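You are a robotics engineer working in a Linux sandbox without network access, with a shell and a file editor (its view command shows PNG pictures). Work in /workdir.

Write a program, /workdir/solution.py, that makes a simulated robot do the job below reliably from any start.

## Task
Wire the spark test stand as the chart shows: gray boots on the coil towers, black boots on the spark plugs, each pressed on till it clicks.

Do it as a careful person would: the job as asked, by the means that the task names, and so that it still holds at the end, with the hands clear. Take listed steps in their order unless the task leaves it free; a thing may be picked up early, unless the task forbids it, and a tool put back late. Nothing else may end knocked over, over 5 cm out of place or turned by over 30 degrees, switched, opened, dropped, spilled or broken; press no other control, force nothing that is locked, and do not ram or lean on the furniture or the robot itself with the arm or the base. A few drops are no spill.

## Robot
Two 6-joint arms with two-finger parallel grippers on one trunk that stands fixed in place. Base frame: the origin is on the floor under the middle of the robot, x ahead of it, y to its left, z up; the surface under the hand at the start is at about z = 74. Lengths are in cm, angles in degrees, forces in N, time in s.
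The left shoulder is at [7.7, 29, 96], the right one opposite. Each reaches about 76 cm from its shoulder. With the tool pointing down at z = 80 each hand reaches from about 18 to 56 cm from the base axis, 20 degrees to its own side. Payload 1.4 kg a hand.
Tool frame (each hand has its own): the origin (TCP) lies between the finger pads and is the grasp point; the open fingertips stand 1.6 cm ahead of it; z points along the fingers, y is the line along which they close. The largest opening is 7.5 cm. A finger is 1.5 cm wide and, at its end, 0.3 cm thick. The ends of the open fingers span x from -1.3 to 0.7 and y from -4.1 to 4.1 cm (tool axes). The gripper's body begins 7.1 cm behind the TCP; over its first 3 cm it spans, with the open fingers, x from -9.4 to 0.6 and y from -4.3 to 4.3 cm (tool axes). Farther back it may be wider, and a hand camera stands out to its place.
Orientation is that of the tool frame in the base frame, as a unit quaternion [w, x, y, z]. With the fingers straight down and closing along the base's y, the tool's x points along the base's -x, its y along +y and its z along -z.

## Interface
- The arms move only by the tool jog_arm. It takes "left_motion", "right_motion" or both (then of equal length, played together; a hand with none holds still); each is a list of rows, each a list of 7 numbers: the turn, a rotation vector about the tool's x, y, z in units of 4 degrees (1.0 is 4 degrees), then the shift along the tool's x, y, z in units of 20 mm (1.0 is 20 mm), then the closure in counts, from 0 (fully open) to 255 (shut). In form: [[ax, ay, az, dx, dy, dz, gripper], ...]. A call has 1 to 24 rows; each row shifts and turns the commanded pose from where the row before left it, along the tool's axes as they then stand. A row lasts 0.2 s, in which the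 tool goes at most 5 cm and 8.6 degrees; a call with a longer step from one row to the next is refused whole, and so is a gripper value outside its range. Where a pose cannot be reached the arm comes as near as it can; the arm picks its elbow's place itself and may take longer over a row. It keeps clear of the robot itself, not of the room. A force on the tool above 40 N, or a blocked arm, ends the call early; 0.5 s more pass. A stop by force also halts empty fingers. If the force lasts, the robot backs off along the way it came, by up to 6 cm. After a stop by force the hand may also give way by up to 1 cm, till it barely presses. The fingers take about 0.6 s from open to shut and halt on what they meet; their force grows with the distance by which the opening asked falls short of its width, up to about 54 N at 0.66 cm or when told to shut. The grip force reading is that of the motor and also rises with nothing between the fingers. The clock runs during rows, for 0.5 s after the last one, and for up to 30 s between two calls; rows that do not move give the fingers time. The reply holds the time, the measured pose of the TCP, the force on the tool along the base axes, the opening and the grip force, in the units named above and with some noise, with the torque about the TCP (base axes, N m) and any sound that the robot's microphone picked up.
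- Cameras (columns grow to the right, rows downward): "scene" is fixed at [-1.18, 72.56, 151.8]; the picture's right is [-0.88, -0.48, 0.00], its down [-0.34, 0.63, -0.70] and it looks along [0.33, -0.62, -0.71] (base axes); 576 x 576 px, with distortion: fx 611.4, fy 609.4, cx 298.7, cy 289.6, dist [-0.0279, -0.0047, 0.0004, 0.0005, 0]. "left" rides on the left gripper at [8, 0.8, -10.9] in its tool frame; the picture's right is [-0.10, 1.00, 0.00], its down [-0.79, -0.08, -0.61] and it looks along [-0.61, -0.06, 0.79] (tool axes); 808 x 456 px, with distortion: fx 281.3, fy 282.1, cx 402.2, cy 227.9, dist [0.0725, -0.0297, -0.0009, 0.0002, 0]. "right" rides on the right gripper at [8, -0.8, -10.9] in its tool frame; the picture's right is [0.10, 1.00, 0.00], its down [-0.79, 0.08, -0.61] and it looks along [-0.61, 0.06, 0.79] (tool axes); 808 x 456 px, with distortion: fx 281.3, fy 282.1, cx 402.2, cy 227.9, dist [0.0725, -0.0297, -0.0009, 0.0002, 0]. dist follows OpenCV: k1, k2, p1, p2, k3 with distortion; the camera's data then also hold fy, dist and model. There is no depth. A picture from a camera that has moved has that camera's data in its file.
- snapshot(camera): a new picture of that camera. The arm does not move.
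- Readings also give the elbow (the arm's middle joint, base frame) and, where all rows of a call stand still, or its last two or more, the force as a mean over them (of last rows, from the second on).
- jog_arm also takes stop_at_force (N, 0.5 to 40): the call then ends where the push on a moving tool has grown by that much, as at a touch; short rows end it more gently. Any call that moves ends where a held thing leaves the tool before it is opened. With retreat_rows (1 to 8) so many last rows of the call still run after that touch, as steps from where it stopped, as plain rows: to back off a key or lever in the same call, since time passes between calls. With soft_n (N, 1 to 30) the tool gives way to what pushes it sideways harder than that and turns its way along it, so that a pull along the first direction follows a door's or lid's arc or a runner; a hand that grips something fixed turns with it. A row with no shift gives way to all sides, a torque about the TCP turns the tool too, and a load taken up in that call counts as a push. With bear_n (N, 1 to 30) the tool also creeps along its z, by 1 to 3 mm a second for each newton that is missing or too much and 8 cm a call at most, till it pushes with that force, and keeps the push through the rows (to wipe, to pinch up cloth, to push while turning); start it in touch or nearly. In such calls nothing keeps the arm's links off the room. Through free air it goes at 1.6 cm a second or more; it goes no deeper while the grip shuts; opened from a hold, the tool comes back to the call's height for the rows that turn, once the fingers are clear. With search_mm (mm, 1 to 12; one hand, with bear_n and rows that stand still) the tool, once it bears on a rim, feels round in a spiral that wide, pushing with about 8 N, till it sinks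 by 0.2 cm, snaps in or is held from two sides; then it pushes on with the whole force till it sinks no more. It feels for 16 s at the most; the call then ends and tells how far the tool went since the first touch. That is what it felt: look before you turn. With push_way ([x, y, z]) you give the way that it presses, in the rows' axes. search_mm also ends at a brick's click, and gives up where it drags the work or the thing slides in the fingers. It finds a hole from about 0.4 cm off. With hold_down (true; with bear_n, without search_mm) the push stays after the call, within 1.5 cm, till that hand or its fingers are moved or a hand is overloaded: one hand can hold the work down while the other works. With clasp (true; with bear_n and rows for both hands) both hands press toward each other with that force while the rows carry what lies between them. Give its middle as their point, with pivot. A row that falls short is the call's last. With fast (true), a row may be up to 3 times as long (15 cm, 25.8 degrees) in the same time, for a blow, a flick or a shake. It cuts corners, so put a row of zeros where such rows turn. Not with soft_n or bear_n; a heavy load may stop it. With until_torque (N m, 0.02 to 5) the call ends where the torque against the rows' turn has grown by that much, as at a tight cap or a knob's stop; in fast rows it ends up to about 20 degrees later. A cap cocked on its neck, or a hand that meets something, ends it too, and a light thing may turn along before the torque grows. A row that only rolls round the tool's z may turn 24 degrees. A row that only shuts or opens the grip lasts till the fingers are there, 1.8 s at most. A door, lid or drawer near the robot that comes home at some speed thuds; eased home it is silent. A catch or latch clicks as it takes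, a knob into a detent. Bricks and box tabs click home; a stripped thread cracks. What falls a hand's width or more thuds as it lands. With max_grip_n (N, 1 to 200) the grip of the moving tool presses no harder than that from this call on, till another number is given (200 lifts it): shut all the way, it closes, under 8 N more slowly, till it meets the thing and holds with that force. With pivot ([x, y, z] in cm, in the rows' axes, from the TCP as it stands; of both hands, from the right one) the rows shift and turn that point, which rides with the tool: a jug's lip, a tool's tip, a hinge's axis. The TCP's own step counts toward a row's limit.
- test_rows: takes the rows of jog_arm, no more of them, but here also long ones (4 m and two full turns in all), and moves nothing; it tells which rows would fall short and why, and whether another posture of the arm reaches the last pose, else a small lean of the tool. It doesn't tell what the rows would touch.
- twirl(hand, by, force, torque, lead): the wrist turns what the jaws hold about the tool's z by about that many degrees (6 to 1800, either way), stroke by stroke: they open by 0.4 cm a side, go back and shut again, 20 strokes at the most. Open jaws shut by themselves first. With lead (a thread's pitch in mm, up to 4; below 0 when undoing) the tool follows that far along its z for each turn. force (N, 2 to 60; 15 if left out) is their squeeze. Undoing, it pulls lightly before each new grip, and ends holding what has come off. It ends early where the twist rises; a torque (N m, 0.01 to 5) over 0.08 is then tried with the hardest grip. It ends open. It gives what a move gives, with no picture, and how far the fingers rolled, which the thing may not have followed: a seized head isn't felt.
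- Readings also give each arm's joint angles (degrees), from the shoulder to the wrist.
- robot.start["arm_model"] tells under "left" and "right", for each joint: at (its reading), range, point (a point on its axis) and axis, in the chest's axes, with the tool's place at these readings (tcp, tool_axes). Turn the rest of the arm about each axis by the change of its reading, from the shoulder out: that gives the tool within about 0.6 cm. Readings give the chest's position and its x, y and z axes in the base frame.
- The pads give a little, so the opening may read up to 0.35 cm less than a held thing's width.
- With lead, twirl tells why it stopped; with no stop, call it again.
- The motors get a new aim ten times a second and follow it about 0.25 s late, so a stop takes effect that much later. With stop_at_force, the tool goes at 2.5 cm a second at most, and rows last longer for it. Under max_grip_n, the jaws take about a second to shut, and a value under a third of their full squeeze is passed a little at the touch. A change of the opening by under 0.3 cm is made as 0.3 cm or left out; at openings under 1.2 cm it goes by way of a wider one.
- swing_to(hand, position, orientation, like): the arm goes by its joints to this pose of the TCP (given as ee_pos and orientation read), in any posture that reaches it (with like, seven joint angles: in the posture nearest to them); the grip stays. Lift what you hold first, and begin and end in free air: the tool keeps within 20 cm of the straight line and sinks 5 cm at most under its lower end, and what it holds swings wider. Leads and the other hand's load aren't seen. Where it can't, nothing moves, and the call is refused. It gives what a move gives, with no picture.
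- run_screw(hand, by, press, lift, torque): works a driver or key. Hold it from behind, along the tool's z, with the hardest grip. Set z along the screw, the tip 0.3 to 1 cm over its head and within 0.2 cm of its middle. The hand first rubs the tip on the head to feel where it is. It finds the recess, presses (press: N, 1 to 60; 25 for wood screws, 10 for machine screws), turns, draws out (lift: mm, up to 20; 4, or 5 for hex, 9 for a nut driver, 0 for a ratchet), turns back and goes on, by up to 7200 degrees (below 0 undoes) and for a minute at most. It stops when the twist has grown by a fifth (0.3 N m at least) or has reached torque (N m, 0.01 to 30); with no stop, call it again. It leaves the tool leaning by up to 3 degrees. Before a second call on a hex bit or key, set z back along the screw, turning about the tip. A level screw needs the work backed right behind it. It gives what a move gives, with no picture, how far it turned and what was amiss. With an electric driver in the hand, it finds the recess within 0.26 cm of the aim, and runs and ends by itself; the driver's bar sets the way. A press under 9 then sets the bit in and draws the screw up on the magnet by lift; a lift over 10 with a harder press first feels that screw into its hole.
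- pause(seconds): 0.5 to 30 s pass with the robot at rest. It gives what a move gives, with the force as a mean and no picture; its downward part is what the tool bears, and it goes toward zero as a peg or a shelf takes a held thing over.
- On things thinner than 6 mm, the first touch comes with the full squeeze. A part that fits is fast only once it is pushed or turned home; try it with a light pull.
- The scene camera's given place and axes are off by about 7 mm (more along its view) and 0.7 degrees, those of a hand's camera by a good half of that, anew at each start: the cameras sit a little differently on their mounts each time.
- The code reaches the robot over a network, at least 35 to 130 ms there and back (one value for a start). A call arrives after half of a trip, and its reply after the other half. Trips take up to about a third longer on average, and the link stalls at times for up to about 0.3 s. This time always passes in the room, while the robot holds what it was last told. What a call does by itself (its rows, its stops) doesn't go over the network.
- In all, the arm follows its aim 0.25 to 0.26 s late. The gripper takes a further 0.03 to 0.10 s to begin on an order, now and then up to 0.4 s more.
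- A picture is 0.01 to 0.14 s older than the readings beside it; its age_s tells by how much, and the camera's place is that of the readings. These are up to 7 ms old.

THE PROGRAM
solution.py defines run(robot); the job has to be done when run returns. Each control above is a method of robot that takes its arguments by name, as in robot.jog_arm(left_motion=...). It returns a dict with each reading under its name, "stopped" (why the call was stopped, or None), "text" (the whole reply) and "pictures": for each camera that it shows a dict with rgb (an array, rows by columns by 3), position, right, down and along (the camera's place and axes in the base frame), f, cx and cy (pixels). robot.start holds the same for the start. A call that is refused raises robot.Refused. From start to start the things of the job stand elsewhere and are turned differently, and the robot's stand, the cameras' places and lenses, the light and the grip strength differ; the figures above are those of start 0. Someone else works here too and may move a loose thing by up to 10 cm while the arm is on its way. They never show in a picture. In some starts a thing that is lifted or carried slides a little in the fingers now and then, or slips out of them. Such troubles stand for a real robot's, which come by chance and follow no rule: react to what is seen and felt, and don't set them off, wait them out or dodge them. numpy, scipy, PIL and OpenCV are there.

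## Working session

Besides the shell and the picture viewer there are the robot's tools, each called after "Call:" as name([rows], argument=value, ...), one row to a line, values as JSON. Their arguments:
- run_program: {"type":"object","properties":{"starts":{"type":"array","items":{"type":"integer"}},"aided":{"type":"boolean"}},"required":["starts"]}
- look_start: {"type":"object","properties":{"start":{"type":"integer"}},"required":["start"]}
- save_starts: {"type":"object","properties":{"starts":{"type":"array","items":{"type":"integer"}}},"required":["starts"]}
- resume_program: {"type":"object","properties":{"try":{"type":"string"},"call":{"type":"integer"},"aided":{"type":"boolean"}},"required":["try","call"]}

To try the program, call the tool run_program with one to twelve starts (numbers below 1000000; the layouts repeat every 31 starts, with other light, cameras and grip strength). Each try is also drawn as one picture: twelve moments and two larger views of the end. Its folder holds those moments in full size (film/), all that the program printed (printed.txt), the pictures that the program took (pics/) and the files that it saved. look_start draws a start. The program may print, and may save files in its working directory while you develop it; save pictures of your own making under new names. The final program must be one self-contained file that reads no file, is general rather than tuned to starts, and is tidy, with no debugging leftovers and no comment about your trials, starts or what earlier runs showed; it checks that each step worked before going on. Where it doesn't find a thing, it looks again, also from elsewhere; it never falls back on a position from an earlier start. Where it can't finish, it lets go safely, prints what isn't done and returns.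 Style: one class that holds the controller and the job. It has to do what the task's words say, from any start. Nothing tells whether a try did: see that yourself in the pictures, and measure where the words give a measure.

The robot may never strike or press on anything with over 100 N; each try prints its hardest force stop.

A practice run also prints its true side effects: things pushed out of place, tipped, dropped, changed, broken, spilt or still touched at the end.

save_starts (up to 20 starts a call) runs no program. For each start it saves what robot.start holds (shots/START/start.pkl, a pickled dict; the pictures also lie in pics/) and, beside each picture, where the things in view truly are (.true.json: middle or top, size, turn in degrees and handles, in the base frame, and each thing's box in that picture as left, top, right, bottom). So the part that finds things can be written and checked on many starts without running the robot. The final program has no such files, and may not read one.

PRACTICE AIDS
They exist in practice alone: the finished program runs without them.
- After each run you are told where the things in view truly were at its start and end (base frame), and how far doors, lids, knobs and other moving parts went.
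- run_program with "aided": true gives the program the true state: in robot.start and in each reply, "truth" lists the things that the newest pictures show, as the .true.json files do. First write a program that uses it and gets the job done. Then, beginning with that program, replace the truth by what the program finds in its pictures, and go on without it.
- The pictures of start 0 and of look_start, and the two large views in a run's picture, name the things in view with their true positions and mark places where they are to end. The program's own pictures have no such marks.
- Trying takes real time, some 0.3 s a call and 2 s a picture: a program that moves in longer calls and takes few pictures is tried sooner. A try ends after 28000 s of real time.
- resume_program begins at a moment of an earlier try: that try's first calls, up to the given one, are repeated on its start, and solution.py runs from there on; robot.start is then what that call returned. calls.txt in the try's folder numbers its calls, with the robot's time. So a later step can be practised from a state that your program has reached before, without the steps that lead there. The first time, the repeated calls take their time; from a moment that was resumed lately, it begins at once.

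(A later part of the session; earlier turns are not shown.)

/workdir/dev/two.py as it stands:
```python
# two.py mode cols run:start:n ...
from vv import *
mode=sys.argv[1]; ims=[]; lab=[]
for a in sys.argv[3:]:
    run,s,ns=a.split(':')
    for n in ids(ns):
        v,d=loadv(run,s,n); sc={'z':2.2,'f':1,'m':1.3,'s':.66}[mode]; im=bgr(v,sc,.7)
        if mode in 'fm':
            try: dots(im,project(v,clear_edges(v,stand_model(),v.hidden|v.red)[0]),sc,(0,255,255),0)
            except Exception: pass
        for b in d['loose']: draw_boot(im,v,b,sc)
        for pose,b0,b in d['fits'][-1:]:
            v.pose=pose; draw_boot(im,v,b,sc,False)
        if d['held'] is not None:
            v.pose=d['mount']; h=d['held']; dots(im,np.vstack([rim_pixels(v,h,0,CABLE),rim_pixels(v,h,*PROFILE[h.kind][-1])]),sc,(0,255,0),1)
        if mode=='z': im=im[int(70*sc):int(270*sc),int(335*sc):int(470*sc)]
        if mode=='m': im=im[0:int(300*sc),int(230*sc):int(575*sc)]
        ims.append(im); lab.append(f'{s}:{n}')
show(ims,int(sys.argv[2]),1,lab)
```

View /workdir/dev/z.png

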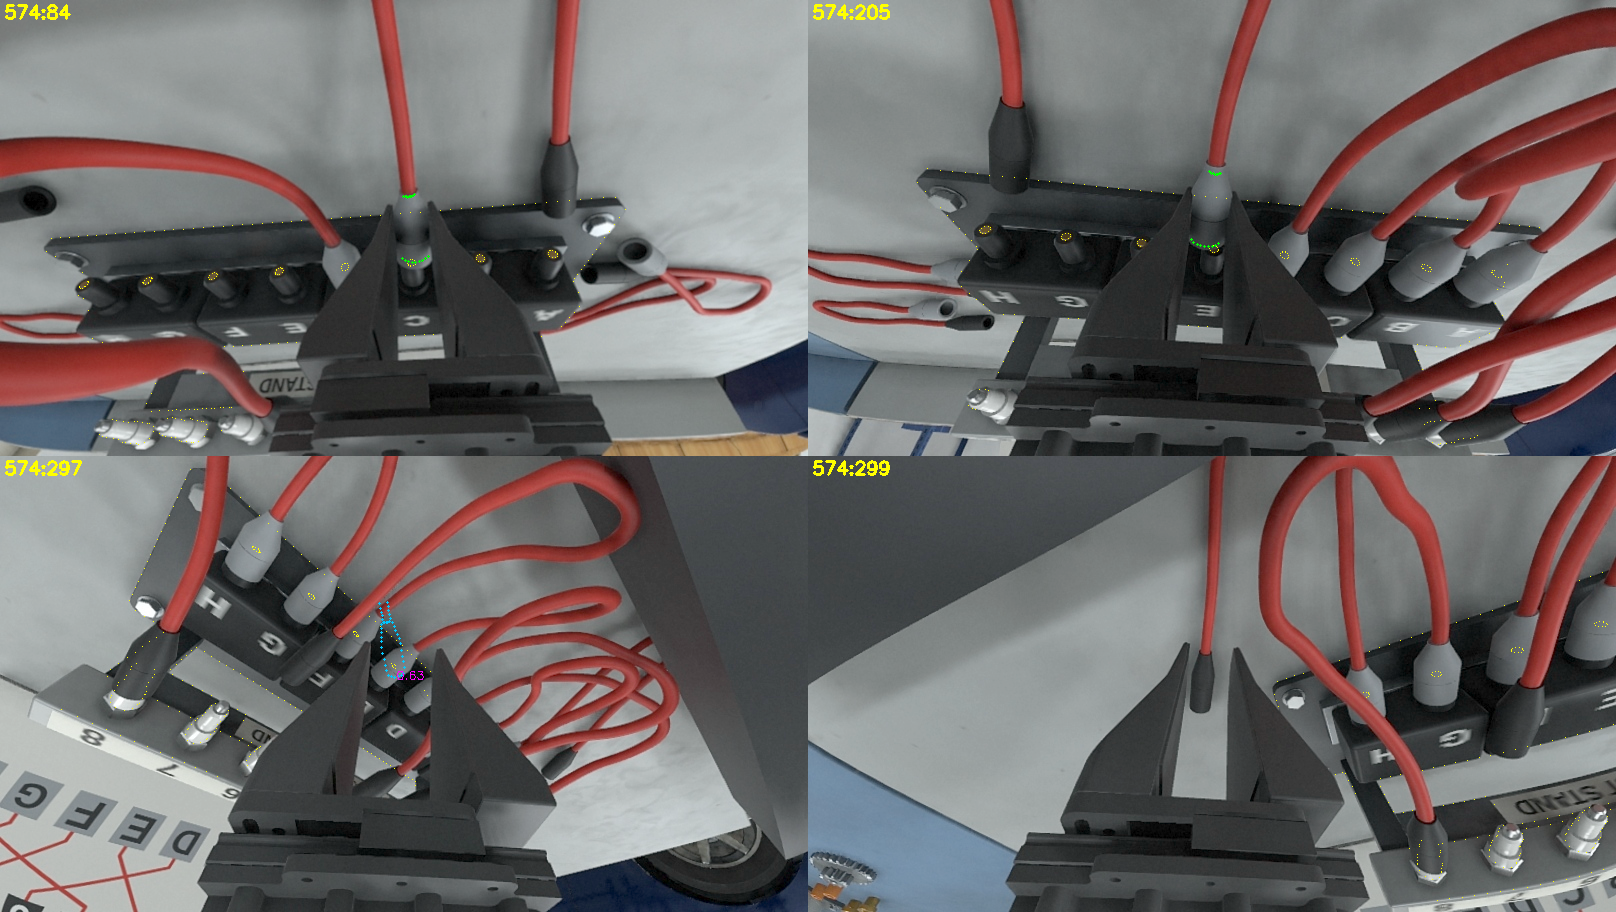

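```bash
cd /workdir; grep -n "== op\|#\|!!" runs/038_start579/log.txt | grep -v "out of reach" | cut -c1-200 | head -90; grep -c "held thing left" runs/03[3-8]*/log.txt | grep -v ":0"
```

```text
9:== op 0 D->D c10 t21 real 34
24:    # LEAD look 8 g[11.03 25.88  0.86] yaw-88 up2 m1.03 wing 1 crossed False ends 2 others 3
64:      !! call 55 None ['heard: snap']
70:== op 1 D->5 c60 t99 real 207
76:    # BLACK look 16 b[-3.06 10.29  0.9 ] yaw23 up-1 m1.04
118:== op 2 C->C c103 t150 real 324
131:    # LEAD look 27 g[27.44 20.58  0.33] yaw-83 up3 m1.04 wing 1 crossed False ends 2 others 2
133:    # PINCHPLAN cost 0.78 [25.21 33.61  1.87] y-97 l10 p-0
146:    # LAY (1, 0.0)
164:    # LEAD look 34 g[ 3.18 25.85  2.32] yaw-89 up4 m0.90 wing 1 crossed False ends 2 others 2
165:    # PINCHPLAN cost 0.62 [ 7.26 39.87  1.66] y98 l0 p-0
167:    # PINCH look 35
194:    # LEAD look 40 g[ 2.51 31.39  1.52] yaw-106 up4 m0.95 wing 1 crossed False ends 2 others 3
196:    # PINCHPLAN cost 0.62 [11.06 43.85  1.66] y93 l0 p-0
198:    # PINCH look 41
225:    # LEAD look 47 g[ 6.34 34.33  0.83] yaw-90 up1 m1.04 wing 1 crossed False ends 2 others 2
267:      !! call 231 None ['heard: snap']
273:== op 3 C->4 c236 t402 real 792
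279:    # BLACK look 55 b[-3.08 13.89  0.95] yaw17 up-1 m1.04
317:== op 4 B->B c277 t454 real 905
329:    # LEAD look 65 g[-0.28 22.1   0.86] yaw-76 up2 m1.04 wing 1 crossed False ends 2 others 1
330:    # PINCHPLAN cost 0.70 [ 1.82 35.38  1.66] y-79 l0 p-0
332:    # PINCH look 66
354:    # LEAD look 70 g[ 4.27 28.35  0.86] yaw-84 up0 m1.04 wing 1 crossed False ends 2 others 1
355:    # PINCHPLAN cost 0.20 [ 7.76 41.58  2.38] y-83 l0 p-0
357:    # PINCH look 71
379:    # LEAD look 75 g[ 4.93 32.07  0.71] yaw-137 up-3 m0.87 wing 1 crossed False ends 2 others 1
381:    # PINCHPLAN cost 0.63 [17.63 43.67  1.66] y-86 l0 p-0
383:    # PINCH look 76
402:    # LEAD look 80 g[ 3.8  23.93  1.03] yaw-34 up-3 m0.95 wing 1 crossed False ends 2 others 1
404:    # PINCHPLAN cost 0.62 [-8.06 33.91  1.66] y115 l0 p-0
406:    # PINCH look 81
410:      !! call 355 stopped in row 2 (left hand): the force on the tool changed by as much as was asked; the commanded pose now lies on the row's line, as far along as the tool got ["stopped in row 
416:      !! swing 365
428:    # LEAD look 85 g[-0.77 27.95  1.44] yaw-49 up3 m1.03 wing 1 crossed False ends 2 others 1
472:      !! call 410 stopped in row 2 (left hand): the arm was blocked; the commanded pose is now the measured one ['stopped in row 2 (left hand): the arm was blocked; the commanded pose is now the m
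508:      !! call 445 stopped in row 2 (left hand): the arm was blocked; the commanded pose is now the measured one ['stopped in row 2 (left hand): the arm was blocked; the commanded pose is now the m
514:    # NOTE c450 look 92 the boot has come off B
517:== op 5 B->B c452 t736 real 1511
518:      !! swing 454
529:    # LEAD look 96 g[-3.2   8.65  0.8 ] yaw-18 up-3 m0.85 wing 1 crossed False ends 2 others 1
531:    # PINCHPLAN cost 1.12 [-9.9   9.5   1.66] y0 l0 p-0
533:    # PINCH look 97
552:    # LEAD look 101 g[ 7.74 22.33  1.32] yaw-42 up-0 m1.03 wing 1 crossed False ends 1 others 1
571:    # NOTE c496 look 105 the boot has turned in the fingers
575:== op 6 B->B c502 t845 real 1774
587:    # LEAD look 109 g[ 7.24 21.96  1.39] yaw-31 up0 m1.03 wing 1 crossed False ends 2 others 1
624:      !! call 539 None ['heard: snap']
630:== op 7 B->3 c543 t911 real 1931
636:    # BLACK look 117 b[-5.94 20.05  1.06] yaw43 up0 m1.04
675:== op 8 A->A c582 t965 real 2047
685:    # LEAD look 127 b[-3.17 36.97  1.  ] yaw139 up2 m0.73 wing False crossed False ends 1 others 0
686:    # PINCHPLAN cost 0.63 [ 8.08 29.1   1.66] y-31 l0 p-0
687:    # PINCH look 128
706:    # LEAD look 132 g[ 7.61 32.45  0.32] yaw147 up-0 m0.95 wing 1 crossed False ends 1 others 0
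708:    # PINCHPLAN cost 0.61 [19.62 23.78  1.66] y119 l0 p-0
721:    # LAY (1, 0.0)
737:    # LEAD look 139 g[-3.29 26.07  0.86] yaw-90 up2 m0.96 wing 1 crossed True ends 2 others 0
742:    # NOTE c640 look 140 the boot isn't where it was seen
745:== op 9 A->A c643 t1082 real 2246
756:    # LEAD look 144 g[-3.28 26.07  0.86] yaw-90 up2 m0.97 wing 1 crossed True ends 2 others 0
766:    # NOTE c663 look 147 the boot isn't where it was seen
769:== op 10 A->A c666 t1123 real 2300
780:    # LEAD look 151 g[-3.16 26.05  0.87] yaw-90 up3 m0.97 wing 1 crossed True ends 2 others 0
782:    # UNCROSS False
783:    # PINCHPLAN cost 0.62 [-1.97 40.65  1.66] y57 l0 p-0
796:    # LAY (1, 0.0)
812:    # LEAD look 158 g[-3.39 25.73  0.85] yaw-90 up2 m0.98 wing 1 crossed True ends 2 others 0
814:    # UNCROSS False
815:    # PINCHPLAN cost 0.66 [-2.84 38.75  1.66] y72 l0 p-0
828:    # LAY (1, 0.0)
844:    # LEAD look 165 g[-3.54 25.49  0.94] yaw-92 up3 m0.97 wing 1 crossed True ends 2 others 0
846:    # UNCROSS False
847:    # PINCHPLAN cost 0.64 [-2.14 39.19  1.66] y56 l0 p-0
860:    # LAY (1, 0.0)
876:    # LEAD look 172 g[-3.5  25.69  0.93] yaw-90 up3 m0.96 wing 1 crossed True ends 2 others 0
921:      !! call 781 stopped in row 2 (left hand): the force on the tool passed its limit at 40 N (the readings are from after the stop); the commanded pose is now the measured one ['stopped in row 2
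959:      !! call 819 None ['heard: snap']
965:      !! swing 826
971:    # BLACK look 183 b[0.2  9.52 0.85] yaw-36 up-1 m0.80
973:    # NOTE c829 look 183 the hand can't get at the black boot
981:    # BLACK look 185 b[0.18 9.55 0.83] yaw-35 up-1 m0.75
983:    # NOTE c835 look 185 the hand can't get at the black boot
1004:      !! call 853 None ['heard: pop']
1008:    # LAY (1,)
1014:== op 11 A->A c860 t1397 real 2763
1025:    # LEAD look 191 g[-1.06 26.    0.68] yaw-70 up1 m1.00 wing 1 crossed True ends 2 others 0
1027:    # UNCROSS False
1028:    # PINCHPLAN cost 0.66 [-5.25 38.97  1.66] y89 l0 p-0
1041:    # LAY (1, 0.0)
runs/033_start438/log.txt:1
runs/033_start449/log.txt:1
runs/033_start457/log.txt:1
runs/033_start459/log.txt:1
runs/035_start505/log.txt:1
runs/035_start520/log.txt:1
runs/035_start524/log.txt:1
runs/038_start574/log.txt:1
```

```bash
cd /workdir; cat src/f_boots.py
```

```text
# ------------------------------------------------------------------- boots
# A boot's frame has its origin where the cable enters it, and x toward its mouth.

CABLE = 0.315
PADS = np.array([-0.2, 0, 0.7])  # where the fingers hold a boot, in the tool's frame
PROFILE = {"gray": np.array([(0, 0.41), (1.62, 1.01), (4.2, 1.01)]),
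           "black": np.array([(0, 0.41), (1.98, 0.855), (5.17, 0.855)])}
END_PROBES = np.array([  # along the boot, toward the eye, aside; weight: red is due if it is positive, else none is
    (-0.2, 0.35, 0, 3), (-0.7, 0.35, 0, 2), (-1.3, 0.3, 0, 1.5), (-1.9, 0.3, 0, 0.6),
    (0.25, 0.5, 0, -3), (0.7, 0.65, 0, -2), (1.4, 0.9, 0, -1), (2.5, 0.9, 0, -0.7), (3.5, 0.9, 0, -0.5),
    *((s, toward, side * aside, weight) for side in (1, -1) for s, toward, aside, weight in (
        (-0.25, 0.25, 0.2, 1.5), (-1.2, 0.25, 0.2, 1), (0.3, 0.35, 0.35, -2), (0.9, 0.5, 0.55, -1.5),
        (1.6, 0.5, 0.75, -0.8), (-0.3, 0, 0.6, -0.5), (-1.3, 0, 0.6, -0.4)))])

STUB = np.array([(0, -1.5, 1), (-2, -4, 1), (2, -4, 1), (0, -8, 1),  # pixels about a held cable's end; 1: red is due
                 (0, 2.5, 0), (0, 6, 0), (-5, 3, 0), (5, 3, 0), (-9, 0, 0), (9, 0, 0)])


def boot_at(kind, junction, axis, spread):
    """A boot and its uncertainty; spread is of its pitch, yaw (degrees) and place along, aside and up."""
    scale = np.r_[1e-3, np.radians(spread[:2]), spread[2:]]
    return SimpleNamespace(kind=kind, pose=frame(np.column_stack([axis, *across(axis)]), junction),
                           covariance=np.diag(scale ** 2))


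def loosened(boot, degrees, cm):
    extra = np.diag(np.r_[0, np.radians([degrees] * 2), [cm] * 3] ** 2)
    return SimpleNamespace(kind=boot.kind, pose=boot.pose, covariance=boot.covariance + extra)


def on_table(view, boot, doubt):
    """A boot moved along the line of sight till it lies on the table."""
    eye, middle = view.pose[:3, 3], along(boot, 2.5)
    shift = (middle - eye) * (PROFILE[boot.kind][-1, 1] + 0.03 - middle[2]) / (middle - eye)[2]
    return boot_at(boot.kind, boot.pose[:3, 3] + shift, boot.pose[:3, 0], (3, 3, doubt, doubt, 0.09))


def carried(pose, boot):
    """The same boot in another frame."""
    return SimpleNamespace(kind=boot.kind, pose=pose @ boot.pose, covariance=boot.covariance)


def length_of(kind):
    return PROFILE[kind][-1, 0]


def along(boot, distance):
    return boot.pose[:3, 3] + np.multiply.outer(distance, boot.pose[:3, 0])


def boot_hull(boot):
    ring = np.array([(0, np.cos(a), np.sin(a)) for a in np.arange(10) * np.pi / 5])
    return apply(boot.pose, np.vstack([s * X + r * ring for s, r in PROFILE[boot.kind]]))


def probe_pixels(view, junctions, axes, probes):
    offset = view.pose[:3, 3] - junctions
    toward = unit(offset - axes * (offset * axes).sum(1, keepdims=True))
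    return project(view, junctions[:, None] + probes[:, :3] @ np.stack([axes, toward, np.cross(axes, toward)], 1))


def end_score(view, junctions, axes):
    """How well, up to 1, a red cable ends at each junction, coming along its axis."""
    pixels = probe_pixels(view, junctions, axes, END_PROBES)
    weights = END_PROBES[:, 3]
    miss = np.abs(np.clip(2 * sample(view.redness, pixels) - 0.3, 0, 1) - (weights > 0))
    return 1 - np.where(flagged(view.hidden, pixels), 0.5 * (END_PROBES[:, 0] < 1), miss) @ np.abs(weights) / 10


def shade_of(view, boot):
    """The boot's lightness as a share of that of the table about it."""
    body = probe_pixels(view, boot.pose[None, :3, 3], boot.pose[None, :3, 0],
                        np.array([(s, 0.6, y) for s in np.arange(0.7, 3.6, 0.4) for y in (-0.3, 0.3)]))[0]
    around = project(view, along(boot, 2.0) * [1, 1, 0] + np.array(list(itertools.product(*[range(-6, 7, 2)] * 2, [0]))))
    body, around = (sample(view.light, p[~flagged(view.hidden | view.red, p)]) for p in (body, around))
    return np.median(body) / np.percentile(around, 75) if len(body) > 4 and len(around) > 4 else np.nan


def boot_edges(view, boot):
    """Outline points and tangents of the boot and its cable, a point inside for each, and which are the cable's."""
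    stations, radii = np.vstack([(-1.7, CABLE), (0, CABLE), PROFILE[boot.kind]]).T
    first, last = np.array([0, 2, 3]), np.array([1, 3, 4])
    points, tangents = turned_edges(view.pose[:3, 3], along(boot, stations[first]), np.tile(boot.pose[:3, 0], (3, 1)),
                                    stations[last] - stations[first], radii[first], radii[last], along=5, around=16)
    eye = apply(inverse(boot.pose), view.pose[:3, 3])
    taper = (radii[3] - radii[2]) / stations[3]
    near_arc, far_arc = np.array([0, 1, 2, 13, 14, 15]), np.arange(5, 11)
    shown = np.zeros(points.shape[:2], bool)
    shown[:, :10] = True
    shown[1] &= abs(radii[2] + taper * eye[0]) < 0.9 * np.hypot(eye[1], eye[2])
    shown[0, 26 + near_arc] = True
    shown[2, 26 + (near_arc if eye[0] < stations[-1] else far_arc)] = True
    cone = np.nonzero(shown)[0]
    return points[shown], tangents[shown], along(boot, (stations[first] + stations[last])[cone] / 2), cone == 0


def fit_boot(view, boot):
    """The boot refined on one picture; its merit, about 1 at best, tells how well it shows there."""
    random, prior = np.random.default_rng(0), np.diag(np.r_[np.ones(6), 0.12, 0.12, 0.6, 0.7] ** -2)
    prior[:6, :6] = np.linalg.inv(boot.covariance)  # the other unknowns: the cable's bend, and how blur swells outlines
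    mean, spread = np.zeros(6), boot.covariance
    for count in (2500, 600, 400):
        steps = np.vstack([mean, random.multivariate_normal(mean, spread, count)])
        axes = Rotation.from_rotvec(steps[:, :3]).apply(X) @ boot.pose[:3, :3].T
        merit = end_score(view, apply(boot.pose, steps[:, 3:]), axes) - 0.012 * ((steps @ prior[:6, :6]) * steps).sum(1)
        best = steps[np.argsort(-merit)[:20]]
        mean, spread = best[0], 0.5 * np.cov(best.T) + 0.02 * boot.covariance
    found = SimpleNamespace(kind=boot.kind, pose=boot.pose @ nudge(mean), eye=view.pose[:3, 3])
    beside_red = view.hidden | grown(view.red, 2)
    wide = int(np.clip(0.6 * view.focal[0] / np.linalg.norm(found.pose[:3, 3] - view.pose[:3, 3]), 5, 12))
    for reach in (wide, 4):
        points, tangents, inside, cable = boot_edges(view, found)
        pixels, normals = normals_in(view, points, tangents)
        inward = np.sign(((project(view, inside) - pixels) * normals).sum(1))
        red = edge_peaks(view.tint, pixels, normals, inward, reach, view.hidden, 0.08)
        body = edge_peaks(view.light, pixels, normals, -inward * (boot.kind == "black"), reach, beside_red, 0.012)
        places, strength = (np.where(cable[:, None], a, b) for a, b in zip(red, body))
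        jacobian = motion_jacobian(view, found.pose, points, normals)
        bendable = apply(inverse(found.pose), points)[:, :1] < -0.05
        jacobian = np.c_[jacobian, jacobian[:, 1:3] * bendable, inward * cable, inward * ~cable]
        pull, start = np.r_[step_of(inverse(found.pose) @ boot.pose), np.zeros(4)], np.zeros(10)
        if reach > 4:
            start, information, _ = settle(jacobian, places, strength * cable[:, None], (3, 3, 2), prior, pull, start)
            steps = random.multivariate_normal(start, 1.5 * np.linalg.inv(prior + information), 500)
            miss = places - (steps @ jacobian.T)[:, :, None]
            support = (np.sqrt(strength) / (1 + (miss / 1.2) ** 2)).max(axis=2).sum(axis=1)
            start = steps[(support - 0.3 * (((steps - pull) @ prior) * (steps - pull)).sum(1)).argmax()]
        step, information, weight = settle(jacobian, places, strength, (1.5, 1.2, 1, 0.8, 0.8), prior, pull, start)
        found.pose = found.pose @ nudge(step)
    found.covariance = np.linalg.inv(prior + information)[:6, :6]
    found.end = float(end_score(view, found.pose[None, :3, 3], found.pose[None, :3, 0])[0])
    share = (weight > 0.5)[~cable].sum() / max((~cable & ~flagged(beside_red, pixels)).sum(), 12)
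    found.merit = 1.6 * found.end + 0.6 * min(share, 0.9) - 1.1
    return found


def rim_pixels(view, boot, station, radius, squash=1.0):
    """Pixels of the near side of a circle about the boot's axis; the middle one faces the eye."""
    axis, angles = boot.pose[:3, 0], np.linspace(-0.8, 0.8, 9)[:, None]
    aside = unit(np.cross(axis, view.pose[:3, 3] - along(boot, station)))
    return project(view, along(boot, station) + radius * (np.cos(angles) * np.cross(aside, axis) + squash * np.sin(angles) * aside))


def end_pixels(view, boot):
    """Where the cable's end and the mouth's rim show in the picture."""
    return np.array([rim_pixels(view, boot, 0, CABLE)[4], rim_pixels(view, boot, *PROFILE[boot.kind][-1])[4]])


def find_cable_end(view, near):
    """The pixel where a cable that comes down the picture enters its boot, or None."""
    spots = near + np.array(list(itertools.product(range(-9, 10), range(-40, 31))))
    spots = spots[((sample(view.redness, spots[:, None] + STUB[:, :2]) > 0.5) == STUB[:, 2]).all(axis=1)]
    if not len(spots):
        return None
    apart_from = np.linalg.norm(spots - spots[np.linalg.norm(spots - near, axis=1).argmin()], axis=1)
    end, steps = spots[apart_from < 7].mean(axis=0), np.arange(-10, 10.1, 0.5)
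    grid = end + np.stack(np.meshgrid(steps, steps), axis=-1)
    tint = sample(view.tint, grid)
    column = np.average(steps, weights=np.maximum(tint[8:15].mean(axis=0) - 0.3 * tint.max(), 0))
    fall = -np.diff(tint[12:, np.abs(steps - column) < 1.6].mean(axis=1))
    return end + [column, np.average(steps[13:] - 0.25, weights=np.maximum(fall - 0.3 * fall.max(), 0))]


def mouth_evidence(view, boot, squash, shifts):
    """For each shift down the picture, how clearly (0 to 1) the boot's smooth body ends at its mouth there."""
    rim, way = rim_pixels(view, boot, *PROFILE[boot.kind][-1], squash), unit(np.diff(end_pixels(view, boot), axis=0))
    spots = rim[:, None, None] + (shifts[:, None] + np.array([-8, -6, -4, -2, -1, 1, 2]))[..., None] * way
    level = np.log(sample(view.light, spots) + 20)
    edge = np.abs(level[..., 5:].sum(-1) - level[..., 3:5].sum(-1)) / 2
    return np.tanh(np.maximum(edge - 1.5 * np.abs(np.diff(level[..., :4])).max(-1), 0) / 0.15).mean(axis=0)


def fit_held(view, boot, gap):
    """A boot in the fingers, corrected for how it has slipped; None if it is gone. All is in the tool's frame."""
    expected = end_pixels(view, boot)
    end = find_cable_end(view, expected[0])
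    if end is None:  # another cable may cover it
        around = expected[0] + np.array(list(itertools.product(range(-16, 17, 4), range(-20, 5, 4))))
        return boot if sample(view.redness, around).max() > 0.5 else None
    slip, lever = np.linalg.norm(end - expected[0]), along(boot, 0.0) - PADS
    spread = np.diag(np.array([0.025, 0.012, 0.08, 0.04, 0.02]) + slip * np.array([0.012, 0, 0.02, 0, 0.01])) ** 2
    droop = np.array([1, 0, -lever[2], 0, lever[0]])  # a tilt about the cable's end

    def moved(step):
        return carried(frame(origin=PADS) @ nudge(np.r_[0, step]) @ frame(origin=-PADS), boot)

    step, mouth, doubt = np.zeros(5), expected[1], 100.0
    for stage in range(4):
        now = end_pixels(view, moved(step))
        jacobian = np.stack([(end_pixels(view, moved(step + 1e-4 * e)) - now).ravel() / 1e-4 for e in np.eye(5)], axis=1)
        if stage == 2:
            shifts = np.arange(-2 * slip - 24, 2 * slip + 4, 0.25)
            evidence = mouth_evidence(view, moved(step), min((gap + 0.1) / (2 * PROFILE[boot.kind][-1, 1]), 1), shifts)
            best = (evidence - np.minimum(0.15 * (shifts / (slip + 3)) ** 2, 0.45)).argmax()
            if evidence[best] > 0.3:
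                mouth, doubt = now[1] + shifts[best] * unit(now[1] - now[0]), 0.6
                spread += (0.02 * min(shifts[best] + 4, 0)) ** 2 * np.outer(droop, droop)
        weighted = jacobian.T * np.array([0.5, 0.5, 100, doubt]) ** -2
        step = np.linalg.solve(weighted @ jacobian + np.linalg.inv(spread), weighted @ (np.r_[end, mouth] - now.ravel() + jacobian @ step))
    return moved(step)


def shade_fits(view, boot, slack=0.0):
    shade = shade_of(view, boot)
    return shade < 0.55 + slack if boot.kind == "black" else shade > 0.5 - slack


def behind_cable(view, boot):
    """Whether some cable comes between the camera and the boot."""
    return flagged(view.red, project(view, along(boot, np.linspace(0.5, 3.5, 7)))).mean() > 0.3


def post_is_bare(view, boot):
    """Whether a post, dark for a gray boot and light for a black one, shows where this boot should cover it."""
    probes = np.array([(length_of(boot.kind) - s, 0.45, y) for s in (0.4, 0.6, 0.8) for y in (-0.15, 0, 0.15)])
    pixels = probe_pixels(view, boot.pose[None, :3, 3], boot.pose[None, :3, 0], probes)[0]
    shades = sample(view.light, pixels[~flagged(view.hidden | view.red, pixels)]) / np.percentile(view.light, 85)
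    return len(shades) > 3 and (np.median(shades) > 0.45) == (boot.kind == "black")


def is_propped(boot):
    return along(boot, 2.0)[2] > PROFILE[boot.kind][-1, 1] + 0.45 or abs(boot.pose[2, 0]) > 0.2


def loose_boots(view, within, height=1.0):
    """All boots that lie about level at a height and show in the view."""
    spots = at_height(view, np.argwhere(view.red & ~view.hidden)[:, ::-1], height)
    spots = spots[np.linalg.norm(spots - view.pose[:3, 3], axis=1) < within]
    spots = np.unique(np.rint(spots * 4), axis=0) / 4
    if not len(spots):
        return []
    headings = about(2, np.radians(np.arange(0, 360, 12)))[:, :, 0]
    scores = np.array([end_score(view, spots, np.tile(axis, (len(spots), 1))) for axis in headings])
    score, heading = scores.max(axis=0), headings[scores.argmax(axis=0)]
    boots = []
    while score.max() > 0.55:
        k = score.argmax()
        score[np.linalg.norm(spots - spots[k], axis=1) < 1.0] = 0
        boots += [fit_boot(view, boot_at(kind, spots[k] - (1.0 - PROFILE[kind][-1, 1]) * Z, heading[k],
                                         (5, 10, 0.4, 0.4, 0.2))) for kind in PROFILE]
    return distinct([boot for boot in boots if boot.merit > 0.6 and shade_fits(view, boot)])


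def look_alike(view, boot):
    """The one loose boot in the view that lies much like this one, some way off; or None."""
    alike = [other for other in loose_boots(view, 30) if other.kind == boot.kind and other.merit > 0.8
             and other.pose[:3, 0] @ boot.pose[:3, 0] > 0.95 and np.linalg.norm(along(other, 0.0) - along(boot, 0.0)) < 3.5]
    return alike[0] if len(alike) == 1 else None


def distinct(boots):
    """The boots, best first, without second sightings of the same one."""
    kept = []
    for boot in sorted(boots, key=lambda boot: -boot.merit):
        if all(np.linalg.norm(along(boot, 0.7) - along(other, 0.7)) > 1.2 for other in kept):
            kept.append(boot)
    return kept
```

```bash
cd /workdir; grep -n "== op\|#\|!!" runs/038_start579/log.txt | grep -v "out of reach" | cut -c1-200 | tail -n +91; cd dev; python two.py s 3 38:579:5,6,7,62,63,64,136,137,138,182,183,185
```

```text
1057:    # LEAD look 198 g[-3.36 25.99  0.92] yaw-90 up2 m1.01 wing 1 crossed True ends 2 others 0
1059:    # UNCROSS False
1060:    # PINCHPLAN cost 0.64 [-2.38 40.48  1.66] y57 l0 p-0
1073:    # LAY (1, 0.0)
1089:    # LEAD look 205 g[-3.48 25.84  0.92] yaw-90 up3 m0.97 wing 1 crossed True ends 2 others 0
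1091:    # UNCROSS False
1092:    # PINCHPLAN cost 0.66 [ 1.19 37.93  1.66] y67 l0 p-0
1105:    # LAY (1, 0.0)
1121:    # LEAD look 212 g[-3.5  25.79  0.9 ] yaw-90 up2 m0.97 wing 1 crossed True ends 2 others 0
1163:      !! call 970 stopped in row 2 (left hand): the arm was blocked (hand on something outside); the commanded pose is now the measured one ['stopped in row 2 (left hand): the arm was blocked (ha
1179:      !! call 985 stopped in row 2 (left hand): the force on the tool passed its limit at 40 N (the readings are from after the stop); the commanded pose is now the measured one ['stopped in row 
1181:    # NOTE c985 look 217 the hand met something before the post
1182:      !! call 986 stopped in row 4 (left hand): the force on the tool passed its limit at 42 N (the readings are from after the stop); the commanded pose is now the measured one ['stopped in row 
1186:== op 12 A->A c989 t1584 real 3156
1187:      !! swing 991
1208:    # LEAD look 226 b[-2.03 10.51  4.95] yaw-38 up5 m0.76 wing False crossed False ends 1 others 0
1209:    # PINCHPLAN cost 0.26 [-11.53  17.49   2.25] y-27 l-5 p0
1210:    # PINCH look 227
1228:    # LEAD look 231 b[ 1.42 26.22  0.67] yaw5 up-1 m0.95 wing False crossed False ends 1 others 0
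1229:    # PINCHPLAN cost 0.51 [-10.28  16.93   1.86] y-23 l0 p-0
1230:    # PINCH look 232
1236:      !! call 1037 stopped in row 12 (left hand): the force on the tool passed its limit at 44 N (the readings are from after the stop); the commanded pose is now the measured one ['stopped in ro
1238:    # NOTE c1037 look 232 the arm was stopped on its way
1239:      !! call 1038 stopped in row 24 (left hand): the force on the tool passed its limit at 43 N (the readings are from after the stop); the commanded pose is now the measured one ['stopped in ro
1243:== op 13 B->2 c1041 t1690 real 3321
1245:      !! swing 1044
1285:      !! call 1079 None ['heard: snap']
1291:== op 14 C->1 c1083 t1732 real 3407
1332:      !! call 1119 None ['heard: snap']
1338:== op 15 D->3 c1123 t1772 real 3504
1381:== op 16 E->E c1159 t1808 real 3577
1396:    # LEAD look 251 g[ -7.69 -15.51   0.92] yaw106 up-1 m1.04 wing -1 crossed False ends 2 others 3
1435:      !! call 1203 None ['heard: snap']
1441:== op 17 E->4 c1208 t1886 real 3711
1447:    # BLACK look 259 b[ -3.09 -10.32   0.98] yaw-19 up-1 m1.04
1483:      !! call 1244 None ['heard: snap']
1489:== op 18 F->F c1249 t1940 real 3808
1505:    # LEAD look 270 g[-11.21 -26.02   0.88] yaw101 up-1 m1.04 wing -1 crossed False ends 2 others 2
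1544:      !! call 1294 None ['heard: snap']
1550:== op 19 F->5 c1299 t2020 real 3953
1556:    # BLACK look 278 b[ -3.05 -13.05   1.02] yaw-11 up0 m1.04
1592:== op 20 G->G c1338 t2067 real 4029
1607:    # LEAD look 289 g[  7.86 -24.42   0.52] yaw76 up2 m1.04 wing -1 crossed False ends 2 others 1
1645:      !! call 1382 None ['heard: snap']
1651:== op 21 G->6 c1387 t2138 real 4124
1657:    # BLACK look 297 b[ -2.93 -13.76   0.81] yaw1 up-1 m0.98
1695:== op 22 H->H c1428 t2187 real 4185
1709:    # LEAD look 308 g[ 21.82 -27.42   0.42] yaw92 up4 m1.04 wing -1 crossed False ends 2 others 0
1749:      !! call 1474 None ['heard: snap']
1760:    # BLACK look 316 b[ -2.99 -19.11   0.68] yaw-2 up-1 m1.04
1762:== op 23 G->8 c1483 t2265 real 4288
1802:      !! call 1517 None ['heard: snap']
1808:== op 24 F->7 c1522 t2308 real 4353
1850:      !! call 1559 None ['heard: snap']
1856:== op 25 D->6 c1564 t2352 real 4439
1897:      !! call 1599 None ['heard: snap']
1903:== op 26 H->5 c1604 t2393 real 4534
1909:    # BLACK look 333 b[ -3.02 -19.11   0.71] yaw-2 up-1 m1.04
1946:      !! call 1645 None ['heard: snap']
1952:== op 27 A->3 c1650 t2454 real 4668
1953:    # NOTE c1650 look 339 the gray boot isn't on its tower
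1956:== op 28 A->3 c1655 t2460 real 4672
1957:    # NOTE c1655 look 339 the gray boot isn't on its tower
1960:== op 29 A->3 c1661 t2466 real 4677
1961:    # NOTE c1661 look 339 the gray boot isn't on its tower
1964:== op 30 A->3 c1665 t2470 real 4681
1965:    # NOTE c1665 look 339 the gray boot isn't on its tower
```

View /workdir/dev/z.png

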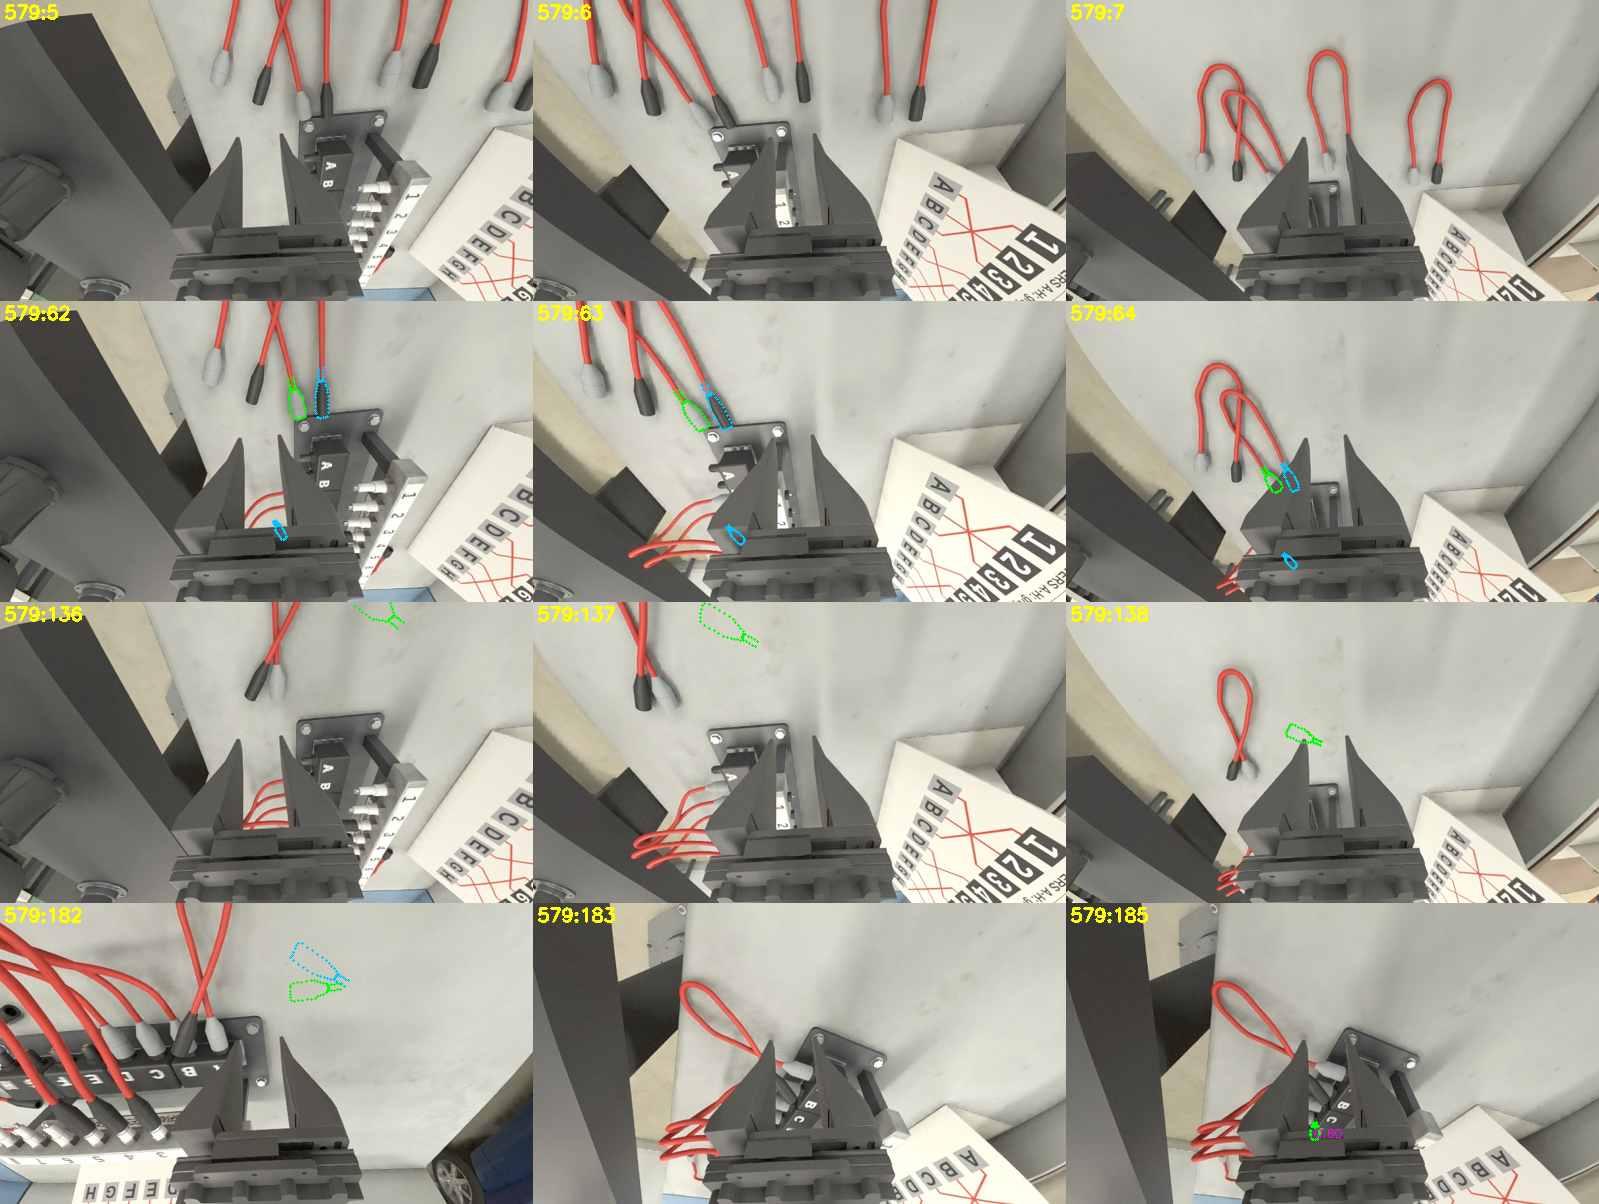

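```bash
cd /workdir; python dev/lg.py 38 579 8-9 lrpbqfho | cut -c1-220 | tail -42; cd dev; python two.py m 4 38:579:140,145,146,147,181,182,216,217
```

```text
   reach c618 [6.97 32.84 1.71] y-33 l0 p9 [-0.12 0.06 0.21] [-0.14 -0.02 -0.03] F [-1.9, -1.5, 1.8]
   look 135 c619 l share 0.93 at [6.77 32.79 1.6] y-33 l-0 p9 corr [-0.07 -0.03 -0.08] [-0.1 -0.08 0.12] gap 3.24 cpu 2.9
   boot g[7.65 32.46 1.1] yaw149 up1 m0.94
   squeeze gap 1.29 53.6
   follow c621 [6.77 32.85 5.3] y-33 l-0 p9 F [0.1, 0.5, -2.0] gap 1.29
# LAY (1, 0.0)
   follow c623 [-0.99 24.87 22.61] y90 l0 p10 F [2.9, 0.5, 0.9] gap 1.29
   follow c624 [-3.12 24.94 1.83] y90 l0 p10 F [0.6, -0.8, -0.4] gap 1.29
   reach c626 [-3.06 24.54 4.3] y90 l-0 p10 [-0.04 -0.08 -0.28] F [0.2, 0.7, -1.8]
   reach c627 [-3.1 24.46 7.02] y90 l0 p10 [-0.08 -0.16 -0.23] F [2.2, 1.1, -2.7]
   look 136 c630 l share 0.90 at [-5.04 24.93 15.28] y-90 l0 p0 corr [0.21 -0.15 0.11] [-0.26 -0 0.25] gap 3.16 cpu 1.6
   look 137 c632 l share 0.89 at [14.68 24.71 15.05] y-90 l0 p0 corr [0.03 -0.39 -0.17] [-0.26 -0.04 -0.23] gap 3.16 cpu 2.1
   look 138 c634 l share -1.00 at [12.87 38.99 15.28] y-90 l0 p-0 corr [0 0 0.] [0 0 0.] gap 3.16 cpu 1.5
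   look 139 c636 l share -1.00 at [-5.18 38.46 15.16] y-75 l-0 p-0 corr [0 0 0.] [0 0 0.] gap 3.16 cpu 1.3
   loose b[-5.91 26.42 0.87] yaw-123 up-6 m0.98; g[-3.29 26.07 0.86] yaw-90 up2 m0.96
   plan g[-3.29 26.07 0.86] yaw-90 up2 m0.96 -> left cost 0.89 grip [1.84 0 0.85] y-0 l0 p22 cpu 0.4
# LEAD look 139 g[-3.29 26.07 0.86] yaw-90 up2 m0.96 wing 1 crossed True ends 2 others 0
   plan b[-5.91 26.42 0.87] yaw-123 up-6 m0.98 -> left cost 0.93 grip [3.65 -0 0.96] y180 l0 p9 cpu 0.6
   plan b[-5.91 26.42 0.87] yaw-123 up-6 m0.98 -> left cost 0.93 grip [3.65 -0 0.96] y180 l0 p9 cpu 0.7
   look 140 c640 l share 0.92 at [-7 24.98 6.68] y57 l-0 p15 corr [-0.04 0.02 0.17] [-0 -0.3 0.09] gap 2.89 cpu 2.2
# NOTE c640 look 140 the boot isn't where it was seen
   reach c642 [-7.33 24.4 9.09] y57 l-0 p15 [0.03 -0.07 -0.37] F [0.2, 0.6, -1.4]
   reach c643 [-7.31 24.32 11.73] y57 l-1 p15 [-0.01 -0.13 -0.25] F [0.7, 0.3, -1.8]
== op 9 A->A c643 t1082 real 2246
   look 141 c646 l share 0.87 at [-5.07 24.88 15.34] y-90 l0 p0 corr [0.2 -0.2 0.1] [-0.26 0.07 0.15] gap 3.16 cpu 1.6
   look 142 c648 l share 0.93 at [14.7 24.59 15.2] y-90 l0 p0 corr [0.05 -0.34 -0.15] [-0.23 -0.03 -0.19] gap 3.16 cpu 2.0
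   look 143 c650 l share -1.00 at [12.86 38.9 15.36] y-90 l0 p-0 corr [0 0 0.] [0 0 0.] gap 3.16 cpu 2.7
   look 144 c652 l share -1.00 at [-5.22 38.72 15.2] y-75 l0 p-0 corr [0 0 0.] [0 0 0.] gap 3.16 cpu 1.6
   loose b[-5.91 26.42 0.87] yaw-123 up-6 m0.98; g[-3.28 26.07 0.86] yaw-90 up2 m0.97
   plan g[-3.28 26.07 0.86] yaw-90 up2 m0.97 -> left cost 0.86 grip [1.84 0 0.85] y-0 l0 p22 cpu 0.2
# LEAD look 144 g[-3.28 26.07 0.86] yaw-90 up2 m0.97 wing 1 crossed True ends 2 others 0
   plan b[-5.91 26.42 0.87] yaw-123 up-6 m0.98 -> left cost 0.93 grip [3.65 -0 0.96] y180 l0 p9 cpu 0.2
   plan b[-5.91 26.42 0.87] yaw-123 up-6 m0.98 -> left cost 0.93 grip [3.65 -0 0.96] y180 l0 p9 cpu 0.4
   look 145 c656 l share 0.92 at [-6.84 24.99 6.61] y57 l-0 p16 corr [-0.02 -0.01 0.13] [-0.01 -0.32 -0.03] gap 2.89 cpu 2.0
   plan b[-5.41 26.44 0.88] yaw-122 up-9 m0.91 -> left cost 0.93 grip [3.59 -0 0.98] y180 l0 p5 cpu 0.1
   reach c658 [-6.61 25.46 3.88] y58 l0 p14 [0.07 0.07 -0.12] [0.01 -0.04 -0.06] F [-0.8, 0.1, -0.5]
   look 146 c659 l share 0.97 at [-6.63 25.39 3.78] y58 l-0 p13 corr [-0.03 -0.04 -0.03] [-0.02 -0.06 0.01] gap 2.89 cpu 1.5
   reach c662 [-6.44 25.75 1.64] y58 l0 p15 [-0.11 -0.25 -0.02] [-0.15 -0.11 0.01] [-0.13 -0.1 0] F [-1.9, -2.6, 15.2]
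   look 147 c663 l share 0.97 at [-6.57 25.55 1.72] y58 l0 p14 corr [-0 -0.1 0.07] [-0.07 0 -0.05] gap 2.89 cpu 1.8
# NOTE c663 look 147 the boot isn't where it was seen
   reach c665 [-6.78 24.95 4.14] y58 l-0 p14 [0.17 0.16 -0.08] F [0.9, 1.2, -1.7]
   reach c666 [-6.61 25.11 7.06] y58 l-0 p15 [0.08 0.17 0.02] F [1.5, 0.2, -1.9]
```

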